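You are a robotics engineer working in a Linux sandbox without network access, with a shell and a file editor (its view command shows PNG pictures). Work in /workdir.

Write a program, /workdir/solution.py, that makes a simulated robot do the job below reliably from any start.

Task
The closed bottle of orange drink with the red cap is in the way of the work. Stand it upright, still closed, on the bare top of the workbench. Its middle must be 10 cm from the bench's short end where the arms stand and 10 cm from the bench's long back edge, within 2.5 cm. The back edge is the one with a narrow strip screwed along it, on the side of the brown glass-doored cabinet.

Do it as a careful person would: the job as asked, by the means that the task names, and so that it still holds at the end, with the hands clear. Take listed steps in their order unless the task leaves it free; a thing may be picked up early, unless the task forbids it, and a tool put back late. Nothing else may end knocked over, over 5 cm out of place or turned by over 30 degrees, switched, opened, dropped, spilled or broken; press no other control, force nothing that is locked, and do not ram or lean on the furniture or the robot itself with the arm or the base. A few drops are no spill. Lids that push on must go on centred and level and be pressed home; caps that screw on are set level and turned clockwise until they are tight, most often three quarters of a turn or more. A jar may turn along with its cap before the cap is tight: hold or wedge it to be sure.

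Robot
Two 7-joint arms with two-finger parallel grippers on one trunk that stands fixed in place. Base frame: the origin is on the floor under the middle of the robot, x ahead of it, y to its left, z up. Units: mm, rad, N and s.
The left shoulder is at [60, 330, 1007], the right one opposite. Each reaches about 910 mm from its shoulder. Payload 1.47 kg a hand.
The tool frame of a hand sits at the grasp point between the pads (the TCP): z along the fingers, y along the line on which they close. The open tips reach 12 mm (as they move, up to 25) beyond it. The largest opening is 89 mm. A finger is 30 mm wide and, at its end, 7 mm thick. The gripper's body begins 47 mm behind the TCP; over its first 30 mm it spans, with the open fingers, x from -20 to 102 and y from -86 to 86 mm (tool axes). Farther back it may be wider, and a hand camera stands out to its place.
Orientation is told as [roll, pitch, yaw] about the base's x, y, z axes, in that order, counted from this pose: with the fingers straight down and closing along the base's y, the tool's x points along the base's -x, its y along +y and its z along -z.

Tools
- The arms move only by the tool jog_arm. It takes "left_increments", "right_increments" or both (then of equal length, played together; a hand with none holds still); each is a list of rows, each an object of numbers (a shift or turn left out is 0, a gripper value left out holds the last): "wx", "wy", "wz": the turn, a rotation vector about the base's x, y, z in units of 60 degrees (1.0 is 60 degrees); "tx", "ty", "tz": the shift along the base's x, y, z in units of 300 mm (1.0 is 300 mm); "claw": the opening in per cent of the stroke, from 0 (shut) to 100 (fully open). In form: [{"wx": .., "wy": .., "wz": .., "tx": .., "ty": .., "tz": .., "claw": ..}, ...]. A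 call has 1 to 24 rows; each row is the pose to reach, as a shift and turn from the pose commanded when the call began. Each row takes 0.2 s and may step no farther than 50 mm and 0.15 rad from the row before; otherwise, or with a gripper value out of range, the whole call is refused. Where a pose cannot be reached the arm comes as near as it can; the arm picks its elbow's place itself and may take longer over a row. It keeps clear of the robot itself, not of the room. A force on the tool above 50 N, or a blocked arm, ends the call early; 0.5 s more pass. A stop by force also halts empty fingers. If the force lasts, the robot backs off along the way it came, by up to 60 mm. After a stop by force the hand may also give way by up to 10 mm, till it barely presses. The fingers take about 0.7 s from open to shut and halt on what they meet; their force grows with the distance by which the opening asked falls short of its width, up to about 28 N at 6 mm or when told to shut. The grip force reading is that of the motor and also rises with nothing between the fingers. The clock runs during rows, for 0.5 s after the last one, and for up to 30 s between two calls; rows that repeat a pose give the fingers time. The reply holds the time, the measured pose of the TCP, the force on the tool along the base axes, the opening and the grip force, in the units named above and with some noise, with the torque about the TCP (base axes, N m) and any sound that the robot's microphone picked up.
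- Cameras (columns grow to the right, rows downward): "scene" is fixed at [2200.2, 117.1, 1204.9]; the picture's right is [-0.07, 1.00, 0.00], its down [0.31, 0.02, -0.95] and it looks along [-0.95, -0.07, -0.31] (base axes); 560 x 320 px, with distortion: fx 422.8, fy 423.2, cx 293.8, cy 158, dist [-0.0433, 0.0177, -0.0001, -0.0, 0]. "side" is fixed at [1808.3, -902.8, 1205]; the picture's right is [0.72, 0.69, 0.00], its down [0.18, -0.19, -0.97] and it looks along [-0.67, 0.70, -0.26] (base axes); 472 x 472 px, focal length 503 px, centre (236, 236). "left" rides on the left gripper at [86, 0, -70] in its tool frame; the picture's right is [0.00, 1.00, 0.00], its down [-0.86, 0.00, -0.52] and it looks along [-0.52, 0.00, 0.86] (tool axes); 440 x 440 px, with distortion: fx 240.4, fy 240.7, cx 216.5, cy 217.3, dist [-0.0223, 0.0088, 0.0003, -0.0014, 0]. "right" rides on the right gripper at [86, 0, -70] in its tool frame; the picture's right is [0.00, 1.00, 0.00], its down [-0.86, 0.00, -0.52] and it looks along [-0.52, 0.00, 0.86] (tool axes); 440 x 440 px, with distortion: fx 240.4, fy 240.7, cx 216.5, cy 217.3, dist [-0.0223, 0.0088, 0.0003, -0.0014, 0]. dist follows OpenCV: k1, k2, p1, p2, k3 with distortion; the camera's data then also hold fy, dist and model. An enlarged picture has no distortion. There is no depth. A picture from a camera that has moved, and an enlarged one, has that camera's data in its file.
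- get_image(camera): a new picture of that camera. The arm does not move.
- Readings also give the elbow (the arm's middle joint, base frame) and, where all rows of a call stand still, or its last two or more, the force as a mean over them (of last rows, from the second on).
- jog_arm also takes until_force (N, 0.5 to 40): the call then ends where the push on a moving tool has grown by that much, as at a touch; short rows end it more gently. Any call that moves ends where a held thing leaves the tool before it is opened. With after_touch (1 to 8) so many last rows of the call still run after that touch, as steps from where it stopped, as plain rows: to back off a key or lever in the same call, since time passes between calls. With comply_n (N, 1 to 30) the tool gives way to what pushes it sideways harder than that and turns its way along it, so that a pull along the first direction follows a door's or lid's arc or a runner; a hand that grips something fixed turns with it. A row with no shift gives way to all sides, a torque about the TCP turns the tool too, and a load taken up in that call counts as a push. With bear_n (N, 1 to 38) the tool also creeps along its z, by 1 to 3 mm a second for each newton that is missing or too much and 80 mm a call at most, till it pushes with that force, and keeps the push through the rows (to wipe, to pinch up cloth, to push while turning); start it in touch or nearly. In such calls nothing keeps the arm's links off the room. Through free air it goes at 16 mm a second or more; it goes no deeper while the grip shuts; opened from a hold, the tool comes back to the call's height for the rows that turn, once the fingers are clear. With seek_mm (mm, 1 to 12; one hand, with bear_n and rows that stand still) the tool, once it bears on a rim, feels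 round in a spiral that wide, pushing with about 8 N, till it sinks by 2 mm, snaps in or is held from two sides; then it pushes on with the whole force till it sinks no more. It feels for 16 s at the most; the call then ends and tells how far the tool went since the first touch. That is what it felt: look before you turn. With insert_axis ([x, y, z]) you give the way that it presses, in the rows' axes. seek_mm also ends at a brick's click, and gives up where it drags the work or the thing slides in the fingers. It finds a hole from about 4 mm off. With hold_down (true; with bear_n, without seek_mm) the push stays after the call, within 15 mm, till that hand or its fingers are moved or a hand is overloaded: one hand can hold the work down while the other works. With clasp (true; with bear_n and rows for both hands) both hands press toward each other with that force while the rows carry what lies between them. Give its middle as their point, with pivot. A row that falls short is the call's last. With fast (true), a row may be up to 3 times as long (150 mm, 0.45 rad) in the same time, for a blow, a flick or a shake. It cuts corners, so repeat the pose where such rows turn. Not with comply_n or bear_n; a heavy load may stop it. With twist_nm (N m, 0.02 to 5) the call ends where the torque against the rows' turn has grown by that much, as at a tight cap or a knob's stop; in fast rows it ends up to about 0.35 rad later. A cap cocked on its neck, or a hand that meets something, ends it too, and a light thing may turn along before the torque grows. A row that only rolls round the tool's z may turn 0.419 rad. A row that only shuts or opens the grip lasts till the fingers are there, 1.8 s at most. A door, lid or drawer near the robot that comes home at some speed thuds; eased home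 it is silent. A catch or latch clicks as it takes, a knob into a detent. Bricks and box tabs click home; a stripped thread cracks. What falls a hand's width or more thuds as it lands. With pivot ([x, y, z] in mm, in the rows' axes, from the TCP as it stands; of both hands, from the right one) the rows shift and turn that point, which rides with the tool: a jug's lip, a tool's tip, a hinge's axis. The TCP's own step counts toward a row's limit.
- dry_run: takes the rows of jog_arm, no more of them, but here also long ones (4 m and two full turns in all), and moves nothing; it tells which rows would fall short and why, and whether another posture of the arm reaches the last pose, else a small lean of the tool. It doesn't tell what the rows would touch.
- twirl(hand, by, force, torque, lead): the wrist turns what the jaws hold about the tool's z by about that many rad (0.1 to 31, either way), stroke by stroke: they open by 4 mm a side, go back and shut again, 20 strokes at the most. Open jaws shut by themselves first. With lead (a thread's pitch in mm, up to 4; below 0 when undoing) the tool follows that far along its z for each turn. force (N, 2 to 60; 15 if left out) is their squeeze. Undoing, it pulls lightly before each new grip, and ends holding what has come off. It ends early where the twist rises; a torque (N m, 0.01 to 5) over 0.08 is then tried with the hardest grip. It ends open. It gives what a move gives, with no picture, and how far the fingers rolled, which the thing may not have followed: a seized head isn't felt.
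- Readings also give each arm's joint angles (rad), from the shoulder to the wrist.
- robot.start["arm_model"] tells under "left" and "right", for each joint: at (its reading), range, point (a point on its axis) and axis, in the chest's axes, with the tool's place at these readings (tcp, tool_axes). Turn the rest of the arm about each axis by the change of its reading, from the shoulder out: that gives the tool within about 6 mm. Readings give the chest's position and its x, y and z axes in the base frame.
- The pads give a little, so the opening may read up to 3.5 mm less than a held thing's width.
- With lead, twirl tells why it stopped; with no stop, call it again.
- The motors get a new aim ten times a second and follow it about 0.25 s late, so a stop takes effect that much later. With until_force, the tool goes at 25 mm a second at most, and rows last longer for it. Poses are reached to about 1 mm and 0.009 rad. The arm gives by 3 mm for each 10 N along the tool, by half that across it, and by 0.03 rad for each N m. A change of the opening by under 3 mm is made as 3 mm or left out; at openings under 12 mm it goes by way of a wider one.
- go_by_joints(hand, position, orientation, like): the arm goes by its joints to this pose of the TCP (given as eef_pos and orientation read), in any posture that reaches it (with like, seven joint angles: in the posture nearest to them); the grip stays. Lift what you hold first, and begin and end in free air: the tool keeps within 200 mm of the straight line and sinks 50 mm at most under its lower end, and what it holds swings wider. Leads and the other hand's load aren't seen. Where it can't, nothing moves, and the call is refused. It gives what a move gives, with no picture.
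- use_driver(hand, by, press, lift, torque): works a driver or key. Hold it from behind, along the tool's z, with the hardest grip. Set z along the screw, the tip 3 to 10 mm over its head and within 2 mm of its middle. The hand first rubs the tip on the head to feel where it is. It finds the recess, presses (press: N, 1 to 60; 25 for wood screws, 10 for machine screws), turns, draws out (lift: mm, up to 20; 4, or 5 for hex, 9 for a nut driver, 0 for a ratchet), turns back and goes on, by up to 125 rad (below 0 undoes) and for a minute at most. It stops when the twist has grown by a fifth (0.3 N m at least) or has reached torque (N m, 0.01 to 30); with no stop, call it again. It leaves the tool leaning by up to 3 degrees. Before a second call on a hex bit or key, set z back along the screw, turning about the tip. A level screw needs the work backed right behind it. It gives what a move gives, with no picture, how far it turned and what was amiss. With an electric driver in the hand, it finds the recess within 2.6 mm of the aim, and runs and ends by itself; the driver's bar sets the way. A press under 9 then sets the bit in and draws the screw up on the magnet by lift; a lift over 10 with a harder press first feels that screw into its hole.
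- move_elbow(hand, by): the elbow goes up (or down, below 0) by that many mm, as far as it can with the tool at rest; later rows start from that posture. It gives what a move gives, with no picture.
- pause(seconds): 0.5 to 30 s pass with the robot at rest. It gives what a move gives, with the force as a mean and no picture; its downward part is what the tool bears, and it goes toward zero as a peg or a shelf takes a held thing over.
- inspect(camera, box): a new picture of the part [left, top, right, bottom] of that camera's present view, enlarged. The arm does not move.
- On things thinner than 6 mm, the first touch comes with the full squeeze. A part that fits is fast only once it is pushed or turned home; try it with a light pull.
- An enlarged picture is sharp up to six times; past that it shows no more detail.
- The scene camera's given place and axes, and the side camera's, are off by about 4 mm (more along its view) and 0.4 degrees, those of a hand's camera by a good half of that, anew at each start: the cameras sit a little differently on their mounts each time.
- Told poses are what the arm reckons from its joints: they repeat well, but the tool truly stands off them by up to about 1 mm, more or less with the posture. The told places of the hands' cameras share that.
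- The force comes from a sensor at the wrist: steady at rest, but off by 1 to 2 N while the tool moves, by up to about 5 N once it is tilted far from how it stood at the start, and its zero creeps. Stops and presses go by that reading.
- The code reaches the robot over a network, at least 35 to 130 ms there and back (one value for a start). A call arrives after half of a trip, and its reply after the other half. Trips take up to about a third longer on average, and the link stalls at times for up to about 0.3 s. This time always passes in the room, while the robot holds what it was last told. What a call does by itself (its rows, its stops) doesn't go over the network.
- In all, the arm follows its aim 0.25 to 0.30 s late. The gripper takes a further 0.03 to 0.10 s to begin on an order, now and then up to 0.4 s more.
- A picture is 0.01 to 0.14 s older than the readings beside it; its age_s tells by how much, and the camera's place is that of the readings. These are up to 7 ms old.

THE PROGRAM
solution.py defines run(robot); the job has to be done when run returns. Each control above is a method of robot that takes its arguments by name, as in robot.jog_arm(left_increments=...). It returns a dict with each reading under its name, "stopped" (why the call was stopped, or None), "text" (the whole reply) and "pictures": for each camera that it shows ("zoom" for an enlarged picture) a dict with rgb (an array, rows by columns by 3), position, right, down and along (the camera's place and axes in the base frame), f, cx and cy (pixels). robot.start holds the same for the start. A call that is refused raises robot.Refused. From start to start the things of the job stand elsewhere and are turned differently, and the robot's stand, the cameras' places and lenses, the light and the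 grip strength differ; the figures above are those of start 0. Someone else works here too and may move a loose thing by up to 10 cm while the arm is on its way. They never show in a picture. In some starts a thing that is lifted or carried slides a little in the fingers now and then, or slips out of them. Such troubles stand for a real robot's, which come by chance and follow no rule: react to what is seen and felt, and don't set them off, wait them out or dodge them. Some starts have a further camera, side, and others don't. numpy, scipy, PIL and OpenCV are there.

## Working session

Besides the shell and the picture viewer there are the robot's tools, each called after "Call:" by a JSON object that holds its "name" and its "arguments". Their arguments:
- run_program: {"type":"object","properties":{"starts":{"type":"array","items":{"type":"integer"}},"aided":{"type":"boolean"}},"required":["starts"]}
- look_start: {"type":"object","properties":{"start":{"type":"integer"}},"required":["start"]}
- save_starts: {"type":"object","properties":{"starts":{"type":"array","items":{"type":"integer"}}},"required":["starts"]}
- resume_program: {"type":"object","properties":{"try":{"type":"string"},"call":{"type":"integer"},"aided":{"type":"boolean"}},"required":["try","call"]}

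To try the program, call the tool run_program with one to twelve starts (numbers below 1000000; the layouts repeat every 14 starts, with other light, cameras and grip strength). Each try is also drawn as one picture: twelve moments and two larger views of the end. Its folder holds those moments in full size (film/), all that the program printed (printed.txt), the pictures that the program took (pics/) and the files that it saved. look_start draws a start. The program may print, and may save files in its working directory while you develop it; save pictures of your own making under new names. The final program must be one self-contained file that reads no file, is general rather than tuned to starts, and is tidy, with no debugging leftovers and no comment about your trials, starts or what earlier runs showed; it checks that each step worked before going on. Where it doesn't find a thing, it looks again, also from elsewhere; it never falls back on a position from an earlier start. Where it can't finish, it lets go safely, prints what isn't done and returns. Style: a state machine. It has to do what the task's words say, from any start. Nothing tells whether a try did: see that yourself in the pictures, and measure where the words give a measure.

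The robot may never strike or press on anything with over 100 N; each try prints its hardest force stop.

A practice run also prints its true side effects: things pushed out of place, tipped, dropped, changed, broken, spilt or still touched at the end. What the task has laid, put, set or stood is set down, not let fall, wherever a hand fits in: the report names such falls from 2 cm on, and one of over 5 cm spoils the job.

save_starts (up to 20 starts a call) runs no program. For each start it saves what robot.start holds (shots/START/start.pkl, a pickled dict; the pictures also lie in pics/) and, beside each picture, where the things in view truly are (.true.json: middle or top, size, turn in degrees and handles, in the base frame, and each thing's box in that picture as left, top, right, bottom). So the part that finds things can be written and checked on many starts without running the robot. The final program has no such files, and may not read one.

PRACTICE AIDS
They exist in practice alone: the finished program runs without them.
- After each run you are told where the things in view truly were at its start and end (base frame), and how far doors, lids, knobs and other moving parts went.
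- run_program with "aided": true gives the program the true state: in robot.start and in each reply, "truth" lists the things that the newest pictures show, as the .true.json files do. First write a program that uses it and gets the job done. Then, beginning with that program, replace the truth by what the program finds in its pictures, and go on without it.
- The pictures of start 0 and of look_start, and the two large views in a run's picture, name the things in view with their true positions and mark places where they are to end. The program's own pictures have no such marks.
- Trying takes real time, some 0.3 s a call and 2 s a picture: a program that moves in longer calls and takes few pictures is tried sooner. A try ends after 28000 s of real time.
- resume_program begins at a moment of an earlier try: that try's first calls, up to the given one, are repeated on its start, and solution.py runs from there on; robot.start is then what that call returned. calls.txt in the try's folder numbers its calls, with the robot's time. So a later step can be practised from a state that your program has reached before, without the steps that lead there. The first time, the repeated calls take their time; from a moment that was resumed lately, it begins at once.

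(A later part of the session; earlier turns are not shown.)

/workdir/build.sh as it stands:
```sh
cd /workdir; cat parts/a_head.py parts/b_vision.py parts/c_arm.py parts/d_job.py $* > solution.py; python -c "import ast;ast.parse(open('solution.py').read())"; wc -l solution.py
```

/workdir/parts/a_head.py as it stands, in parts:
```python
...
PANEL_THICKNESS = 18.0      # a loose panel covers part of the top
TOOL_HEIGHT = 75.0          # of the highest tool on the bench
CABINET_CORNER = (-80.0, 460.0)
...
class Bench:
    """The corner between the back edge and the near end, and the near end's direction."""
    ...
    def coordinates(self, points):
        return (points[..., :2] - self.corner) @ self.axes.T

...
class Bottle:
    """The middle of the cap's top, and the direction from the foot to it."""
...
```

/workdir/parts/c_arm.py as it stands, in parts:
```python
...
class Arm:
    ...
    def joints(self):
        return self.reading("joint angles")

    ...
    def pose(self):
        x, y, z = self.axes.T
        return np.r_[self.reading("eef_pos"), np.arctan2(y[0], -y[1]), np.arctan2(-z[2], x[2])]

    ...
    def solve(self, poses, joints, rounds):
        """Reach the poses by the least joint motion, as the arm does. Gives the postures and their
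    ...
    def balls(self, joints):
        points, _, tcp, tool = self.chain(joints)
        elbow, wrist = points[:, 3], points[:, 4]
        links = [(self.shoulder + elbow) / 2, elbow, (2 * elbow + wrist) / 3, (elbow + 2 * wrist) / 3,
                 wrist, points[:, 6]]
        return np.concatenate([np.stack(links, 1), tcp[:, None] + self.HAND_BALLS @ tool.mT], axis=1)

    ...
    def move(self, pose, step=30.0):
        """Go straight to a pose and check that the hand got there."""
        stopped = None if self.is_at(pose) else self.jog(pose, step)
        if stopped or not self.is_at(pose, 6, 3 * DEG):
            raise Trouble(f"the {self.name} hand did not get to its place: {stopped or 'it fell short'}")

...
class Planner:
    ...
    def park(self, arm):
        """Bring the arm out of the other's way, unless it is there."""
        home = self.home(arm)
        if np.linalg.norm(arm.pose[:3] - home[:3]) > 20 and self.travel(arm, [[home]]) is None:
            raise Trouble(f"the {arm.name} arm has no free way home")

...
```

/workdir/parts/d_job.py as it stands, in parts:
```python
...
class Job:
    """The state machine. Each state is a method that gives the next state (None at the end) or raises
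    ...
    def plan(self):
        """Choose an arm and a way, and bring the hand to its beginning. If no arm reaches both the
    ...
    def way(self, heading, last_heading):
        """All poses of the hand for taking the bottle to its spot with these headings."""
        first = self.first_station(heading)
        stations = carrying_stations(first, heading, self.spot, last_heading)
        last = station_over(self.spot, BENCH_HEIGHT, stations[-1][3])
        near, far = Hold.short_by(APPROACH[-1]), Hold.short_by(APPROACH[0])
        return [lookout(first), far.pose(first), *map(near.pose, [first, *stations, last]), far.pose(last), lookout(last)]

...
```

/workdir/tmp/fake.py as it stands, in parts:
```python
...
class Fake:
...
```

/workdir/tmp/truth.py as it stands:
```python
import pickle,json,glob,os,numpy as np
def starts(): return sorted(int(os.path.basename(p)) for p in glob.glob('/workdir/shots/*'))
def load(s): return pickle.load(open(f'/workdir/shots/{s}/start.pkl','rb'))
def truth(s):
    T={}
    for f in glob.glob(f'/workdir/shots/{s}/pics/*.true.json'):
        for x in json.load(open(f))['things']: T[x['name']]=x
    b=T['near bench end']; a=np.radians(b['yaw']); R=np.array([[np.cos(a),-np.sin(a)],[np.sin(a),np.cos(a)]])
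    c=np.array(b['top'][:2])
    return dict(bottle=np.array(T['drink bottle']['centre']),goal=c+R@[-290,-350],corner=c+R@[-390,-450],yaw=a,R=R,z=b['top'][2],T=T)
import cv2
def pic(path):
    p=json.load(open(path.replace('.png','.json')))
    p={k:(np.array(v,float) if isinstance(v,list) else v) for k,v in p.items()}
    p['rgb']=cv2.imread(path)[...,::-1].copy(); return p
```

Call:
{"name": "run_program", "arguments": {"starts": [0,3,2,9], "aided": true}}

```text
start 0: the program ran to its end; ended at 123 s after 54 calls; force stops 0; side effects: none; picture: runs/014_start0/film.png
truly, at the start (base frame, mm): drink bottle middle [875.0, -82.0, 832.0], turned -66.0 degrees; near bench end top [841.0, 78.0, 720.0], turned -45.0 degrees
truly, at the end (base frame, mm): drink bottle middle [875.0, -82.0, 832.0], turned -66.0 degrees; near bench end top [841.0, 78.0, 720.0], turned -45.0 degrees; bottle cap middle [875.0, -82.0, 922.0], turned -66.0 degrees; large laminated panel middle [920.0, -121.0, 729.0], turned 15.0 degrees
69. -284. 1060.] [35. 45.] open 88.8 F [ 1.2  1.6 -0.5] q [ 0.6  0.1 -0.6  2.   0.9  0.6 -1.2] 
      truth [875.0, -82.0, 832.0] tilt 0 ahead 284.3 up -227.5 lean 0.0 axis at tcp 284.3 cap [875.0, -82.0, 922.0]
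state: plan
trouble: no arm can take the bottle toward its place
state: recover
     54.5 jog_a r [ 669. -283. 1060.] [35. 45.] open 88.8 F [ 1.1  1.6 -0.4] q [ 0.6  0.1 -0.6  2.   0.9  0.6 -1.2] 
state: find_bottle
      truth [875.0, -82.0, 832.0] tilt 0 ahead 284.2 up -227.7 lean 0.0 axis at tcp 284.2 cap [875.0, -82.0, 922.0]
state: plan
trouble: no arm can take the bottle toward its place
state: recover
     65.8 jog_a r [ 669. -283. 1060.] [35. 45.] open 88.8 F [ 1.   1.6 -0.4] q [ 0.6  0.1 -0.6  2.   0.9  0.6 -1.2] 
state: find_bottle
      truth [875.0, -82.0, 832.0] tilt 0 ahead 284.2 up -227.7 lean 0.0 axis at tcp 284.2 cap [875.0, -82.0, 922.0]
state: plan
trouble: no arm can take the bottle toward its place
state: recover
     76.9 jog_a r [ 669. -283. 1060.] [35. 45.] open 88.8 F [ 1.   1.6 -0.3] q [ 0.6  0.1 -0.6  2.   0.9  0.6 -1.2] 
state: find_bottle
      truth [875.0, -82.0, 832.0] tilt 0 ahead 284.2 up -227.7 lean 0.0 axis at tcp 284.2 cap [875.0, -82.0, 922.0]
state: plan
trouble: no arm can take the bottle toward its place
state: recover
     88.3 jog_a r [ 669. -283. 1060.] [35. 45.] open 88.8 F [ 1.1  1.5 -0.4] q [ 0.6  0.1 -0.6  2.   0.9  0.6 -1.2] 
state: find_bottle
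      truth [875.0, -82.0, 832.0] tilt 0 ahead 284.2 up -227.7 lean 0.0 axis at tcp 284.2 cap [875.0, -82.0, 922.0]
state: plan
trouble: no arm can take the bottle toward its place
state: recover
    100.1 jog_a r [ 669. -283. 1060.] [35. 45.] open 88.8 F [ 1.   1.5 -0.3] q [ 0.6  0.1 -0.6  2.   0.9  0.6 -1.2] 
state: find_bottle
      truth [875.0, -82.0, 832.0] tilt 0 ahead 284.2 up -227.7 lean 0.0 axis at tcp 284.2 cap [875.0, -82.0, 922.0]
state: plan
trouble: no arm can take the bottle toward its place
state: recover
    111.4 jog_a r [ 669. -283. 1060.] [35. 45.] open 88.8 F [ 1.1  1.5 -0.4] q [ 0.6  0.1 -0.6  2.   0.9  0.6 -1.2] 
state: find_bottle
      truth [875.0, -82.0, 832.0] tilt 0 ahead 284.2 up -227.7 lean 0.0 axis at tcp 284.2 cap [875.0, -82.0, 922.0]
state: plan
trouble: no arm can take the bottle toward its place
state: give_up
    122.8 jog_a r [ 669. -283. 1060.] [35. 45.] open 88.8 F [ 1.1  1.5 -0.2] q [ 0.6  0.1 -0.6  2.   0.9  0.6 -1.2] 
not done: the bottle has not been stood in its place (no arm can take the bottle toward its place)

start 3: the program ran to its end; ended at 127 s after 52 calls; force stops 0; side effects: none; picture: runs/014_start3/film.png
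truly, at the start (base frame, mm): drink bottle middle [728.0, -336.0, 832.0], turned 104.0 degrees; near bench end top [841.0, 78.0, 720.0], turned -45.0 degrees; bottle cap middle [728.0, -336.0, 922.0], turned 104.0 degrees; wooden hand plane middle [752.0, 299.0, 755.0], turned -33.0 degrees
truly, at the end (base frame, mm): drink bottle middle [728.0, -336.0, 832.0], turned 104.0 degrees; near bench end top [841.0, 78.0, 720.0], turned -45.0 degrees; bottle cap middle [728.0, -336.0, 922.0], turned 104.0 degrees
86. -362. 1070.] [29. 65.] open 88.8 F [-0.1 -0.6  0. ] q [-0.2  0.2  0.1  1.6  0.3  1.  -0.7] 
      truth [728.0, -336.0, 832.0] tilt 0 ahead 49.8 up -237.6 lean 0.0 axis at tcp 49.8 cap [728.0, -336.0, 922.0]
state: plan
trouble: no arm can take the bottle toward its place
state: recover
     54.9 jog_a r [ 685. -362. 1070.] [29. 65.] open 88.8 F [-0.1 -0.4  0.4] q [-0.2  0.2  0.1  1.6  0.3  1.  -0.7] 
state: find_bottle
      truth [728.0, -336.0, 832.0] tilt 0 ahead 50.2 up -237.9 lean 0.0 axis at tcp 50.2 cap [728.0, -336.0, 922.0]
state: plan
trouble: no arm can take the bottle toward its place
state: recover
     66.5 jog_a r [ 685. -362. 1070.] [29. 65.] open 88.8 F [-0.3 -0.4  0.5] q [-0.2  0.2  0.1  1.6  0.3  1.  -0.7] 
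state: find_bottle
      truth [728.0, -336.0, 832.0] tilt 0 ahead 50.2 up -237.9 lean 0.0 axis at tcp 50.2 cap [728.0, -336.0, 922.0]
state: plan
trouble: no arm can take the bottle toward its place
state: recover
     78.3 jog_a r [ 685. -362. 1070.] [29. 65.] open 88.8 F [-0.2 -0.4 -0.1] q [-0.2  0.2  0.1  1.6  0.3  1.  -0.7] 
state: find_bottle
      truth [728.0, -336.0, 832.0] tilt 0 ahead 50.2 up -237.9 lean 0.0 axis at tcp 50.2 cap [728.0, -336.0, 922.0]
state: plan
trouble: no arm can take the bottle toward its place
state: recover
     90.2 jog_a r [ 685. -362. 1070.] [29. 65.] open 88.8 F [ 0.1 -0.5  0.2] q [-0.2  0.2  0.1  1.6  0.3  1.  -0.7] 
state: find_bottle
      truth [728.0, -336.0, 832.0] tilt 0 ahead 50.2 up -237.9 lean 0.0 axis at tcp 50.2 cap [728.0, -336.0, 922.0]
state: plan
trouble: no arm can take the bottle toward its place
state: recover
    102.5 jog_a r [ 685. -362. 1070.] [29. 65.] open 88.8 F [-0.3 -0.4  0.2] q [-0.2  0.2  0.1  1.6  0.3  1.  -0.7] 
state: find_bottle
      truth [728.0, -336.0, 832.0] tilt 0 ahead 50.2 up -237.9 lean 0.0 axis at tcp 50.2 cap [728.0, -336.0, 922.0]
state: plan
trouble: no arm can take the bottle toward its place
state: recover
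    114.4 jog_a r [ 685. -362. 1070.] [29. 65.] open 88.8 F [-0.2 -0.8  0.3] q [-0.2  0.2  0.1  1.6  0.3  1.  -0.7] 
state: find_bottle
      truth [728.0, -336.0, 832.0] tilt 0 ahead 50.2 up -237.9 lean 0.0 axis at tcp 50.2 cap [728.0, -336.0, 922.0]
state: plan
trouble: no arm can take the bottle toward its place
state: give_up
    126.6 jog_a r [ 685. -362. 1070.] [29. 65.] open 88.8 F [-0.1 -0.6  0. ] q [-0.2  0.2  0.1  1.6  0.3  1.  -0.7] 
not done: the bottle has not been stood in its place (no arm can take the bottle toward its place)

start 2: the program ran to its end; ended at 140 s after 54 calls; force stops 0; side effects: none; picture: runs/014_start2/film.png
truly, at the start (base frame, mm): drink bottle middle [787.0, -309.0, 832.0], turned 34.0 degrees; near bench end top [841.0, 78.0, 720.0], turned -45.0 degrees; bottle cap middle [787.0, -309.0, 922.0], turned 34.0 degrees
truly, at the end (base frame, mm): drink bottle middle [787.0, -309.0, 832.0], turned 34.0 degrees; near bench end top [841.0, 78.0, 720.0], turned -45.0 degrees; bottle cap middle [787.0, -309.0, 922.0], turned 34.0 degrees; flat file middle [1049.0, -249.0, 745.0], turned 21.0 degrees; large laminated panel middle [920.0, -121.0, 729.0], turned 15.0 degrees
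 [-28.  65.] open 88.8 F [ 0.  -0.3  0.5] q [ 0.4  0.5 -0.4  1.2 -0.1  1.1  0.6] 
      truth [787.0, -309.0, 832.0] tilt 0 ahead 47.5 up -238.6 lean 0.0 axis at tcp 47.5 cap [787.0, -309.0, 922.0]
state: plan
trouble: no arm can take the bottle toward its place
state: recover
     61.5 jog_a r [ 746. -285. 1070.] [-28.  65.] open 88.8 F [-0.3  0.1 -0.1] q [ 0.4  0.5 -0.4  1.3 -0.1  1.1  0.6] 
state: find_bottle
      truth [787.0, -309.0, 832.0] tilt 0 ahead 47.3 up -238.1 lean 0.0 axis at tcp 47.3 cap [787.0, -309.0, 922.0]
state: plan
trouble: no arm can take the bottle toward its place
state: recover
     74.4 jog_a r [ 746. -285. 1070.] [-28.  65.] open 88.8 F [-0.2  0.1  0.1] q [ 0.4  0.5 -0.4  1.3 -0.1  1.1  0.6] 
state: find_bottle
      truth [787.0, -309.0, 832.0] tilt 0 ahead 47.3 up -238.4 lean 0.0 axis at tcp 47.3 cap [787.0, -309.0, 922.0]
state: plan
trouble: no arm can take the bottle toward its place
state: recover
     87.1 jog_a r [ 746. -285. 1070.] [-28.  65.] open 88.8 F [-0.2  0.1  0.2] q [ 0.4  0.5 -0.4  1.3 -0.1  1.1  0.6] 
state: find_bottle
      truth [787.0, -309.0, 832.0] tilt 0 ahead 47.3 up -238.4 lean 0.0 axis at tcp 47.3 cap [787.0, -309.0, 922.0]
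state: plan
trouble: no arm can take the bottle toward its place
state: recover
    100.1 jog_a r [ 746. -285. 1070.] [-28.  65.] open 88.8 F [-0.1  0.   0.2] q [ 0.4  0.5 -0.4  1.3 -0.1  1.1  0.6] 
state: find_bottle
      truth [787.0, -309.0, 832.0] tilt 0 ahead 47.3 up -238.4 lean 0.0 axis at tcp 47.3 cap [787.0, -309.0, 922.0]
state: plan
trouble: no arm can take the bottle toward its place
state: recover
    113.5 jog_a r [ 746. -285. 1070.] [-28.  65.] open 88.8 F [-0.1 -0.1  0.4] q [ 0.4  0.5 -0.4  1.3 -0.1  1.1  0.6] 
state: find_bottle
      truth [787.0, -309.0, 832.0] tilt 0 ahead 47.3 up -238.4 lean 0.0 axis at tcp 47.3 cap [787.0, -309.0, 922.0]
state: plan
trouble: no arm can take the bottle toward its place
state: recover
    126.6 jog_a r [ 746. -285. 1070.] [-28.  65.] open 88.8 F [-0.1  0.1  0.4] q [ 0.4  0.5 -0.4  1.3 -0.1  1.1  0.6] 
state: find_bottle
      truth [787.0, -309.0, 832.0] tilt 0 ahead 47.3 up -238.4 lean 0.0 axis at tcp 47.3 cap [787.0, -309.0, 922.0]
state: plan
trouble: no arm can take the bottle toward its place
state: give_up
    139.6 jog_a r [ 746. -285. 1070.] [-28.  65.] open 88.8 F [-0.1  0.   0.2] q [ 0.4  0.5 -0.4  1.3 -0.1  1.1  0.6] 
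not done: the bottle has not been stood in its place (no arm can take the bottle toward its place)

start 9: the program ran to its end; ended at 180 s after 98 calls; force stops 0; side effects: none; picture: runs/014_start9/film.png
truly, at the start (base frame, mm): drink bottle middle [822.0, 70.0, 832.0], turned -93.0 degrees; near bench end top [877.0, 113.0, 720.0], turned -45.0 degrees; wooden hand plane middle [788.0, 334.0, 755.0], turned -33.0 degrees; bottle cap middle [822.0, 70.0, 922.0], turned -93.0 degrees
truly, at the end (base frame, mm): drink bottle middle [822.0, 70.0, 832.0], turned -93.0 degrees; near bench end top [877.0, 113.0, 720.0], turned -45.0 degrees
  -0.4] 
    125.1 go_by l [ 609.  275. 1059.] [-36.  45.] open 88.8 F [ 0.1 -0.2  0.2] q [ 0.7 -0.2 -0.7  2.2  0.7  0.5 -1.1] 
      truth [822.0, 70.0, 832.0] tilt 0 ahead 293.3 up -227.2 lean 0.0 axis at tcp 293.3 cap [822.0, 70.0, 922.0]
state: plan
    128.0 go_by l [ 478.  243. 1107.] [-31.  60.] open 88.8 F [ 0.4 -0.1  0.3] q [ 0.6 -0.5 -0.5  2.3  0.2  1.  -0.4] 
    129.6 go_by l [ 349.  330. 1130.] [ 0. 75.] open 88.8 F [ 0.2 -0.2  0.2] q [ 0.4 -0.9 -0.2  2.3 -0.3  1.4  0.3] 
trouble: no arm can take the bottle toward its place
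state: recover
    140.8 jog_a r [ 350. -330. 1130.] [ 0. 75.] open 88.8 F [-0.6 -0.2  0.2] q [ 0.7 -0.9 -0.3  2.3 -0.4  1.5  0.4] 
state: find_bottle
      truth [822.0, 70.0, 832.0] tilt 0 ahead 473.2 up -297.8
    142.8 go_by l [ 477.  242. 1108.] [-31.  61.] open 88.8 F [0.1 0.1 0.1] q [ 0.6 -0.5 -0.4  2.3  0.2  1.  -0.4] 
    144.5 go_by l [ 609.  275. 1060.] [-36.  45.] open 88.8 F [ 0.3 -0.3  0.4] q [ 0.7 -0.2 -0.7  2.2  0.7  0.5 -1.1] 
      truth [822.0, 70.0, 832.0] tilt 0 ahead 292.9 up -227.7 lean 0.0 axis at tcp 292.9 cap [822.0, 70.0, 922.0]
state: plan
    147.4 go_by l [ 478.  243. 1107.] [-31.  61.] open 88.8 F [ 0.5 -0.4  0.2] q [ 0.6 -0.5 -0.5  2.3  0.2  1.  -0.4] 
    149.0 go_by l [ 349.  330. 1130.] [-0. 75.] open 88.8 F [ 0.1 -0.5 -0.1] q [ 0.4 -0.9 -0.2  2.3 -0.3  1.4  0.3] 
trouble: no arm can take the bottle toward its place
state: recover
    160.3 jog_a r [ 350. -330. 1130.] [ 0. 75.] open 88.8 F [-0.1 -0.2  0.1] q [ 0.7 -0.9 -0.3  2.3 -0.4  1.5  0.4] 
state: find_bottle
      truth [822.0, 70.0, 832.0] tilt 0 ahead 472.4 up -297.8
    162.4 go_by l [ 478.  244. 1107.] [-31.  61.] open 88.8 F [ 0.4 -0.3  0.4] q [ 0.6 -0.5 -0.4  2.3  0.2  1.  -0.4] 
    164.0 go_by l [ 609.  276. 1060.] [-36.  45.] open 88.8 F [0.1 0.1 0.7] q [ 0.7 -0.2 -0.7  2.2  0.7  0.5 -1.1] 
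      truth [822.0, 70.0, 832.0] tilt 0 ahead 293.8 up -227.8 lean 0.0 axis at tcp 293.8 cap [822.0, 70.0, 922.0]
state: plan
    166.8 go_by l [ 478.  244. 1107.] [-31.  60.] open 88.8 F [ 0.5 -0.1  0.2] q [ 0.6 -0.5 -0.5  2.3  0.2  1.  -0.4] 
    168.4 go_by l [ 350.  331. 1130.] [ 0. 75.] open 88.8 F [ 0.  -0.3  0.3] q [ 0.4 -0.9 -0.2  2.3 -0.3  1.4  0.3] 
trouble: no arm can take the bottle toward its place
state: give_up
    180.0 jog_a r [ 350. -330. 1130.] [ 0. 75.] open 88.8 F [-0.3 -0.1  0.4] q [ 0.7 -0.9 -0.3  2.3 -0.4  1.5  0.4] 
not done: the bottle has not been stood in its place (no arm can take the bottle toward its place)
```

```bash
cd /workdir && cat tmp/fake.py | head -70; cat tmp/runfake.py
```

```text
"""Kinematic stand-in for the robot, to check planned ways against the true cabinet offline."""
import sys; sys.path.insert(0,'/workdir/tmp')
from truth import *
from scipy.spatial.transform import Rotation
class Fake:
    class Refused(Exception): pass
    def __init__(s,S,start,bench):
        s.S=S; s.start=dict(start); s.r=dict(start); s.arms={n:S.Arm(s,n) for n in('left','right')}; s.bench=bench; s.log=[]; s.gap=1e9; s.low=1e9
    def setq(s,n,q):
        a=s.arms[n]; _,_,p,R=a.chain(q[None]); s.r[n+'_joint angles']=q; s.r[n+'_eef_pos']=p[0]; s.r[n+'_orientation']=Rotation.from_matrix(R[0]@a.FINGERS_DOWN).as_euler('xyz')
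        b=a.balls(q[None])[0]; o=(s.bench.coordinates(b)-(-100,490))*(1,-1); s.gap=min(s.gap,(np.linalg.norm(np.maximum(o,0),axis=-1)-a.RADII).min())
    def go_by_joints(s,hand,position,orientation,like):
        for q in np.linspace(s.r[hand+'_joint angles'],like,15): s.setq(hand,q)
        s.log.append('go'); return dict(s.r)
    def jog_arm(s,**k):
        for n in('left','right'):
            rows=k.get(n+'_increments')
            if not rows: continue
            a=s.arms[n]; a.readings=s.r; p0,R0=a.pose[:3],a.axes; q=a.joints
            for w in rows:
                R=Rotation.from_rotvec(np.array([w.get(c,0) for c in('wx','wy','wz')])*np.pi/3).as_matrix()@R0; x,y,z=R.T
                pose=np.r_[p0+300*np.array([w.get(c,0) for c in('tx','ty','tz')]),np.arctan2(y[0],-y[1]),np.arctan2(-z[2],x[2])]
                q=a.solve(pose[None],q[None],5)[0][0]; s.setq(n,q)
        s.log.append('jog'); return dict(s.r)
    def get_image(s,camera): return {}
import sys,time; sys.path.insert(0,'/workdir'); sys.path.insert(0,'/workdir/tmp')
import solution as S
from fake import *
for s in map(int,sys.argv[1:]):
    st=load(s); t=truth(s); st['truth']=list(t['T'].values()); st.setdefault('stopped',None)
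    f=Fake(S,st,S.Bench(t['corner'],t['yaw'])); t0=time.time()
    try: S.run(f)
    except S.Trouble as e: print('TROUBLE',e)
    print('start',s,'gap',round(f.gap),len(f.log),round(time.time()-t0,1))
```

```bash
cd /workdir && python - <<'E'
p='parts/a_head.py'; s=open(p).read()
s=s.replace("TOOL_HEIGHT = 75.0          # of the highest tool on the bench","TOOL_HEIGHT = 45.0          # of what lies flat on the bench or the panel")
open(p,'w').write(s)
E
cat > tmp/t_plan.py <<'E'
import sys,time,types; sys.path.insert(0,'/workdir/tmp')
from fake import *
S=types.ModuleType('S'); exec(''.join(open(f'/workdir/parts/{n}.py').read() for n in('a_head','b_vision','c_arm','d_job')),S.__dict__)
np.set_printoptions(precision=1,suppress=True,linewidth=200)
def job(s,tool=None):
    st=load(s); t=truth(s); f=Fake(S,st,S.Bench(t['corner'],t['yaw'])); j=S.Job(f); j.bench=j.planner.bench=f.bench
    for a in j.arms:
        a.move(np.maximum(a.pose,[-np.inf,-np.inf,1080,-np.inf,-np.inf])); a.readings=f.r
    for a in sorted(j.arms,key=lambda a:a.side*a.pose[1]): j.planner.park(a)
    return j,f,t
def follow(j,f):
    a=j.arm; low=1e9; ease=9; hmin=1e9
    for p in j.way(*j.headings)[1:]:
        a.move(p); b=a.balls(a.joints[None])[0]; low=min(low,(b[:6,2]-a.RADII[:6]).min()-720); ease=min(ease,a.solve(p[None],a.joints[None],2)[1][0])
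    return low,ease
if __name__=='__main__':
  for th in (75,45):
    S.TOOL_HEIGHT=th
    for s in ([0,3] if th==75 else range(14)):
        j,f,t=job(s); c=np.array(t['T']['drink bottle']['centre']); j.bottle=S.Bottle(c+[0,0,98]); t0=time.time()
        try:
            j.plan(); dt=time.time()-t0; print(th,s,j.arm.name,np.degrees(j.headings),j.bench.coordinates(c),j.bench.coordinates(j.spot),'low,ease %.0f %.2f'%follow(j,f),'gap',round(f.gap),round(dt,1))
        except S.Trouble as e: print(th,s,e)
E
python tmp/t_plan.py
```

```text
75 0 no arm can take the bottle toward its place
75 3 no arm can take the bottle toward its place
45 0 right [-13.1 -26.9] [527.2 360.9] [100. 100.] low,ease 75 0.77 gap 127 0.9
45 1 right [-57.9 -12.3] [546.3  12.3] [100. 100.] low,ease 75 0.84 gap 177 0.8
45 2 right [-58.3 -26.9] [625.5 138.2] [100. 100.] low,ease 75 0.89 gap 127 0.9
45 3 right [ 59.5 123.1] [602.8  77.4] [100. 100.] low,ease 75 1.14 gap 116 0.9
45 4 left [34.9 60.7] [366.7 232.9] [100. 100.] low,ease 75 1.15 gap 188 0.7
45 5 right [-51.3 -17.5] [453.6  72.4] [100. 100.] low,ease 75 0.83 gap 177 0.8
45 6 left [87.3 94.7] [496. 219.] [100. 100.] low,ease 75 1.34 gap 234 0.8
45 7 right [-55.6 -17.6] [527.9  87.3] [100. 100.] low,ease 75 0.83 gap 177 0.9
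45 8 right [ 66.8 123.1] [510.2  96.4] [100. 100.] low,ease 75 1.05 gap 127 0.8
45 9 left [26.2 54.6] [381.5 380.7] [100. 100.] low,ease 75 1.08 gap 143 0.8
45 10 right [-36.2 -12.3] [569.6 165.7] [100. 100.] low,ease 75 0.83 gap 177 0.9
45 11 left [ 7.9 51.8] [614.9 403.3] [100. 100.] low,ease 75 1.14 gap 372 0.9
45 12 right [-25.9 -17.2] [397.1 168.6] [100. 100.] low,ease 75 1.07 gap 205 0.8
45 13 left [36.3 54.6] [312.2 280.3] [100. 100.] low,ease 75 0.97 gap 148 0.8
```

```bash
cd /workdir && sh build.sh tmp/trace.py
```

```text
954 solution.py
```

Call:
{"name": "run_program", "arguments": {"starts": [0,3,2,9], "aided": true}}

```text
start 0: the program ran to its end; ended at 113 s after 104 calls; force stops 0; side effects: none; picture: runs/015_start0/film.png
truly, at the start (base frame, mm): drink bottle middle [875.0, -82.0, 832.0], turned -66.0 degrees; near bench end top [841.0, 78.0, 720.0], turned -45.0 degrees
truly, at the end (base frame, mm): drink bottle middle [388.0, 36.0, 814.0], turned 31.0 degrees; near bench end top [841.0, 78.0, 720.0], turned -45.0 degrees; bottle cap middle [388.0, 36.0, 904.0], turned 31.0 degrees
43.0]
      seen  [384.7  47.7 851.3] tilt 1.1
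     97.8 jog_a l [392.  48. 862.] [34. 10.] open 47.9 F [-0.4 -0.1 -4.4] q [ 1.2  0.5  0.   2.2 -1.3  1.6  2.7] 
      truth [385.0, 43.0, 853.0] tilt 0 ahead -8.7 up -8.7 lean 0.0 axis at tcp -8.7 cap [385.0, 43.0, 944.0]
      seen  [388.1  42.5 852. ] tilt 1.3
     98.8 jog_a l [393.  44. 862.] [33. 10.] open 47.9 F [-0.3 -0.1 -4.3] q [ 1.2  0.5  0.   2.2 -1.3  1.6  2.7] 
      truth [387.0, 40.0, 854.0] tilt 0 ahead -7.8 up -8.4 lean 0.0 axis at tcp -7.8 cap [387.0, 40.0, 945.0]
      seen  [389.5  39.5 852.6] tilt 1.1
     99.7 jog_a l [395.  42. 862.] [34. 10.] open 47.9 F [-0.3 -0.2 -4.1] q [ 1.2  0.5  0.   2.2 -1.3  1.6  2.7] 
      truth [388.0, 37.0, 853.0] tilt 0 ahead -8.3 up -8.7 lean 0.0 axis at tcp -8.3 cap [388.0, 37.0, 944.0]
      seen  [391.   36.7 852. ] tilt 1.1
state: set_down
      truth [388.0, 37.0, 853.0] tilt 0 ahead -8.3 up -8.7 lean 0.0 axis at tcp -8.3 cap [388.0, 37.0, 944.0]
      seen  [390.8  36.7 851.9] tilt 1.2
    100.9 pause l [395.  42. 862.] [34. 10.] open 47.9 F [-0.4 -0.2 -4.3] q [ 1.2  0.5  0.   2.2 -1.3  1.6  2.7] 
    104.0 jog_a l [396.  41. 822.] [34. 10.] open 47.9 F [-0.4 -0.2 -4.1] q [ 1.2  0.6  0.   2.1 -1.3  1.5  2.8] stopped in row 12 (left hand): the force on the tool changed by as much as was asked; the commanded pose now lies on the row's line, as far along as the tool got
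    105.0 pause l [396.  41. 823.] [34. 10.] open 47.9 F [-0.4 -0.3 -4.2] q [ 1.2  0.6  0.   2.1 -1.3  1.5  2.8] 
    106.0 jog_a l [395.  40. 822.] [34. 10.] open 47.9 F [-1.5  0.3  1.9] q [ 1.2  0.6  0.   2.1 -1.3  1.5  2.8] 
    107.1 pause l [395.  41. 822.] [34. 10.] open 48.4 F [-1.3  0.5  2. ] q [ 1.2  0.6  0.   2.1 -1.3  1.5  2.8] 
      truth [388.0, 36.0, 814.0] tilt 0 ahead -8.3 up -8.3 lean -0.4 axis at tcp -8.3 cap [388.0, 35.0, 905.0]
      seen  [391.2  35.  812.4] tilt 1.1
state: release
    108.8 jog_a l [395.  41. 823.] [34. 10.] open 88.8 F [-0.5 -0.1 -0.5] q [ 1.2  0.6  0.   2.1 -1.3  1.5  2.8] 
    111.0 jog_a l [280. -36. 846.] [34. 10.] open 88.8 F [-0.4 -0.3 -0.5] q [ 1.4  0.7  0.2  1.9 -1.   1.8  2.7] 
    113.0 jog_a l [ 281.  -36. 1027.] [34. 10.] open 88.8 F [-0.6 -0.1 -0.5] q [ 1.4  0.3  0.2  1.9 -1.1  1.9  2.4] 
state: verify
      truth [388.0, 36.0, 814.0] tilt 0 ahead 129.1 up -212.6 lean 0.0 axis at tcp 129.1 cap [388.0, 36.0, 904.0]
      seen  [394.9  39.  806.5] tilt 1.1
done: the bottle stands 102 mm from the back edge and 104 mm from the near end

start 3: the program ran to its end; ended at 67 s after 57 calls; force stops 0; side effects: none; picture: runs/015_start3/film.png
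truly, at the start (base frame, mm): drink bottle middle [728.0, -336.0, 832.0], turned 104.0 degrees; near bench end top [841.0, 78.0, 720.0], turned -45.0 degrees; bottle cap middle [728.0, -336.0, 922.0], turned 104.0 degrees; wooden hand plane middle [752.0, 299.0, 755.0], turned -33.0 degrees
truly, at the end (base frame, mm): drink bottle middle [390.0, 43.0, 814.0], turned 168.0 degrees; near bench end top [841.0, 78.0, 720.0], turned -45.0 degrees; bottle cap middle [390.0, 43.0, 904.0], turned 168.0 degrees
.2] tilt 0.0
     49.4 jog_a r [502. -79. 863.] [102.  10.] open 46.8 F [ 0.  -0.4 -3.8] q [-0.4  0.6  0.5  2.   1.2  1.3 -2.5] 
      truth [502.0, -82.0, 847.0] tilt 1 ahead -3.3 up -16.3 lean -0.7 axis at tcp -3.5 cap [503.0, -83.0, 938.0]
      seen  [499.2 -84.  850.3] tilt 0.0
     51.2 jog_a r [445. -17. 862.] [113.  10.] open 46.8 F [-0.3 -0.1 -4. ] q [-0.3  0.6  0.5  2.   1.1  1.3 -2.5] 
      truth [445.0, -20.0, 846.0] tilt 0 ahead -2.8 up -15.9 lean -0.8 axis at tcp -3.0 cap [446.0, -21.0, 937.0]
      seen  [442.8 -22.5 848.9] tilt 0.2
     53.0 jog_a r [389.  46. 863.] [123.  10.] open 46.8 F [-0.4  0.  -3.7] q [-0.2  0.7  0.6  2.   1.1  1.3 -2.5] 
      truth [390.0, 43.0, 847.0] tilt 1 ahead -3.3 up -15.9 lean -0.5 axis at tcp -3.5 cap [390.0, 42.0, 938.0]
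      seen  [388.3  39.9 850.5] tilt 0.4
state: set_down
      truth [390.0, 43.0, 847.0] tilt 1 ahead -3.3 up -15.9 lean -0.5 axis at tcp -3.5 cap [390.0, 42.0, 938.0]
      seen  [388.3  39.8 850.6] tilt 0.4
     54.4 pause r [388.  46. 863.] [123.  10.] open 46.8 F [-0.6  0.  -3.7] q [-0.2  0.7  0.6  2.   1.1  1.3 -2.5] 
     57.1 jog_a r [389.  46. 830.] [123.  10.] open 46.8 F [-0.7  0.  -3.7] q [-0.1  0.8  0.6  2.   1.   1.2 -2.6] stopped in row 11 (right hand): the force on the tool changed by as much as was asked; the commanded pose now lies on the row's line, as far along as the tool got
     58.3 pause r [389.  46. 830.] [123.  10.] open 46.8 F [-0.9  0.4 -3.7] q [-0.1  0.8  0.6  2.   1.   1.2 -2.6] 
     59.3 jog_a r [389.  47. 830.] [123.  10.] open 46.8 F [-1.5 -0.3  2.1] q [-0.1  0.8  0.6  2.   1.   1.2 -2.6] 
     60.5 pause r [389.  46. 830.] [123.  10.] open 46.8 F [-1.  -0.1  2.8] q [-0.1  0.8  0.6  2.   1.   1.2 -2.6] 
      truth [390.0, 43.0, 814.0] tilt 0 ahead -3.6 up -16.2 lean -0.3 axis at tcp -3.7 cap [391.0, 43.0, 905.0]
      seen  [388.5  40.2 817.3] tilt 0.5
state: release
     62.4 jog_a r [388.  46. 831.] [123.  10.] open 88.8 F [-0.6  0.   0.2] q [-0.1  0.8  0.6  2.   1.   1.2 -2.6] 
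     64.6 jog_a r [463. -70. 854.] [123.  10.] open 88.8 F [-0.6  0.4  0.1] q [-0.3  0.8  0.5  1.8  0.8  1.5 -2.5] 
     66.5 jog_a r [ 463.  -68. 1027.] [123.  10.] open 88.8 F [-0.6  0.2 -0.1] q [-0.4  0.4  0.6  1.8  1.   1.7 -2.2] 
state: verify
      truth [390.0, 43.0, 814.0] tilt 0 ahead 133.0 up -213.0 lean 0.0 axis at tcp 133.0 cap [390.0, 43.0, 904.0]
      seen  [385.7  43.2 814.8] tilt 0.5
done: the bottle stands 96 mm from the back edge and 97 mm from the near end

start 2: the program ran to its end; ended at 83 s after 74 calls; force stops 0; side effects: none; picture: runs/015_start2/film.png
truly, at the start (base frame, mm): drink bottle middle [787.0, -309.0, 832.0], turned 34.0 degrees; near bench end top [841.0, 78.0, 720.0], turned -45.0 degrees; bottle cap middle [787.0, -309.0, 922.0], turned 34.0 degrees
truly, at the end (base frame, mm): drink bottle middle [388.0, 46.0, 814.0], turned 66.0 degrees; near bench end top [841.0, 78.0, 720.0], turned -45.0 degrees; bottle cap middle [388.0, 46.0, 904.0], turned 66.0 degrees
  1.7  1.5  1.9 -2.6  2.8  2.3] 
     71.6 jog_a r [293.  92. 845.] [-26.  10.] open 88.8 F [-0.3  0.3  0.5] q [ 0.6  1.8  1.5  1.9 -2.8  2.9  2.1] 
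trouble: the right hand did not get to its place: it fell short
state: recover
     72.4 jog_a r [293.  92. 846.] [-26.  10.] open 88.8 F [-0.2  0.3  0.6] q [ 0.6  1.8  1.5  1.9 -2.8  2.9  2.1] 
     73.2 jog_a r [293.  92. 846.] [-26.  10.] open 88.8 F [-0.2  0.5  0.5] q [ 0.6  1.8  1.5  1.9 -2.8  2.9  2.1] 
trouble: the right hand did not get to its place: it fell short
state: recover
     74.0 jog_a r [293.  92. 846.] [-26.  10.] open 88.8 F [-0.1  0.2  0.7] q [ 0.6  1.8  1.5  1.9 -2.8  2.9  2.1] 
     74.8 jog_a r [293.  92. 846.] [-26.  10.] open 88.8 F [-0.4  0.4  0.4] q [ 0.6  1.8  1.5  1.9 -2.8  2.9  2.1] 
trouble: the right hand did not get to its place: it fell short
state: recover
     75.7 jog_a r [293.  92. 846.] [-26.  10.] open 88.8 F [-0.2  0.2  0.5] q [ 0.6  1.8  1.5  1.9 -2.8  2.9  2.1] 
     76.5 jog_a r [293.  92. 846.] [-26.  10.] open 88.8 F [-0.2  0.3  0.6] q [ 0.6  1.8  1.5  1.9 -2.8  2.9  2.1] 
trouble: the right hand did not get to its place: it fell short
state: recover
     77.3 jog_a r [293.  92. 846.] [-26.  10.] open 88.8 F [-0.3  0.3  0.4] q [ 0.6  1.8  1.5  1.9 -2.8  2.9  2.1] 
     78.1 jog_a r [293.  92. 846.] [-26.  10.] open 88.8 F [-0.2  0.4  0.4] q [ 0.6  1.8  1.5  1.9 -2.8  2.9  2.1] 
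trouble: the right hand did not get to its place: it fell short
state: recover
     78.9 jog_a r [293.  92. 846.] [-26.  10.] open 88.8 F [-0.2  0.4  0.4] q [ 0.6  1.8  1.5  1.9 -2.8  2.9  2.1] 
     79.7 jog_a r [293.  92. 846.] [-26.  10.] open 88.8 F [-0.2  0.2  0.5] q [ 0.6  1.8  1.5  1.9 -2.8  2.9  2.1] 
trouble: the right hand did not get to its place: it fell short
state: recover
     80.5 jog_a r [293.  92. 846.] [-26.  10.] open 88.8 F [-0.2  0.3  0.5] q [ 0.6  1.8  1.5  1.9 -2.8  2.9  2.1] 
     81.3 jog_a r [293.  92. 846.] [-26.  10.] open 88.8 F [-0.3  0.4  0.4] q [ 0.6  1.8  1.5  1.9 -2.8  2.9  2.1] 
trouble: the right hand did not get to its place: it fell short
state: give_up
     82.1 jog_a r [293.  92. 846.] [-26.  10.] open 88.8 F [-0.1  0.4  0.6] q [ 0.6  1.8  1.5  1.9 -2.8  2.9  2.1] 
     83.0 jog_a r [293.  92. 846.] [-26.  10.] open 88.8 F [-0.2  0.3  0.6] q [ 0.6  1.8  1.5  1.9 -2.8  2.9  2.1] 
trouble: the right hand did not get to its place: it fell short
not done: the bottle has not been stood in its place (the right hand did not get to its place: it fell short)

start 9: the program ran to its end; ended at 67 s after 55 calls; force stops 0; side effects: none; picture: runs/015_start9/film.png
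truly, at the start (base frame, mm): drink bottle middle [822.0, 70.0, 832.0], turned -93.0 degrees; near bench end top [877.0, 113.0, 720.0], turned -45.0 degrees; wooden hand plane middle [788.0, 334.0, 755.0], turned -33.0 degrees; bottle cap middle [822.0, 70.0, 922.0], turned -93.0 degrees
truly, at the end (base frame, mm): drink bottle middle [421.0, 72.0, 814.0], turned -65.0 degrees; near bench end top [877.0, 113.0, 720.0], turned -45.0 degrees; bottle cap middle [421.0, 72.0, 904.0], turned -65.0 degrees
6.0]
      seen  [662.2  67.3 852.6] tilt 1.0
     49.4 jog_a l [586.  75. 863.] [43. 10.] open 48.3 F [-0.1  0.1 -4. ] q [ 1.2  0.8 -0.4  1.8 -1.2  1.2  2.4] 
      truth [583.0, 72.0, 854.0] tilt 0 ahead -4.2 up -8.9 lean 0.0 axis at tcp -4.2 cap [583.0, 72.0, 945.0]
      seen  [583.   69.6 851.7] tilt 1.2
     51.1 jog_a l [505.  75. 863.] [49. 10.] open 48.3 F [-0.7  0.1 -3.9] q [ 1.3  0.7 -0.4  1.9 -1.1  1.4  2.5] 
      truth [502.0, 72.0, 855.0] tilt 0 ahead -4.7 up -8.3 lean 0.0 axis at tcp -4.7 cap [502.0, 72.0, 945.0]
      seen  [501.6  69.8 852.3] tilt 1.3
     52.9 jog_a l [425.  77. 864.] [55.  9.] open 48.3 F [-0.6  0.  -3.8] q [ 1.4  0.7 -0.3  1.9 -0.9  1.6  2.6] 
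      truth [423.0, 73.0, 855.0] tilt 0 ahead -4.2 up -8.8 lean -0.4 axis at tcp -4.3 cap [422.0, 73.0, 946.0]
      seen  [422.2  70.8 852.6] tilt 0.9
state: set_down
      truth [423.0, 73.0, 855.0] tilt 0 ahead -4.2 up -8.8 lean -0.4 axis at tcp -4.3 cap [422.0, 73.0, 946.0]
      seen  [422.3  70.9 852.6] tilt 0.9
     54.2 pause l [426.  77. 864.] [55.  9.] open 48.3 F [-0.6 -0.1 -3.8] q [ 1.4  0.7 -0.3  1.9 -0.9  1.6  2.6] 
     57.3 jog_a l [425.  76. 823.] [55. 10.] open 48.3 F [-0.8  0.  -3.6] q [ 1.4  0.8 -0.3  1.9 -0.9  1.5  2.6] stopped in row 13 (left hand): the force on the tool changed by as much as was asked; the commanded pose now lies on the row's line, as far along as the tool got
     58.4 pause l [425.  76. 823.] [55. 10.] open 48.3 F [-0.8  0.  -3.5] q [ 1.4  0.8 -0.3  1.9 -0.9  1.5  2.6] 
     59.5 jog_a l [424.  76. 823.] [55. 10.] open 48.3 F [-1.6  0.3  2.3] q [ 1.4  0.8 -0.3  1.9 -0.9  1.5  2.6] 
     60.5 pause l [424.  76. 823.] [55. 10.] open 48.3 F [-1.4  0.2  2.9] q [ 1.4  0.8 -0.3  1.9 -0.9  1.5  2.6] 
      truth [422.0, 72.0, 814.0] tilt 0 ahead -4.9 up -8.7 lean 0.0 axis at tcp -4.9 cap [422.0, 72.0, 904.0]
      seen  [421.6  70.2 811.9] tilt 1.0
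state: release
     62.3 jog_a l [424.  76. 823.] [55. 10.] open 88.8 F [-0.8  0.1  0.1] q [ 1.4  0.8 -0.3  1.9 -0.9  1.5  2.6] 
     64.6 jog_a l [344. -36. 846.] [55. 10.] open 88.8 F [-0.6  0.3  0. ] q [ 1.5  0.9 -0.2  1.5 -0.8  1.8  2.5] 
     66.6 jog_a l [ 346.  -36. 1027.] [55. 10.] open 88.8 F [-0.9  0.4  0.5] q [ 1.6  0.6 -0.3  1.5 -0.9  2.   2.3] 
state: verify
      truth [421.0, 72.0, 814.0] tilt 0 ahead 131.6 up -213.1 lean 0.0 axis at tcp 131.6 cap [421.0, 72.0, 904.0]
      seen  [423.7  74.2 803.9] tilt 1.0
done: the bottle stands 100 mm from the back edge and 103 mm from the near end
```

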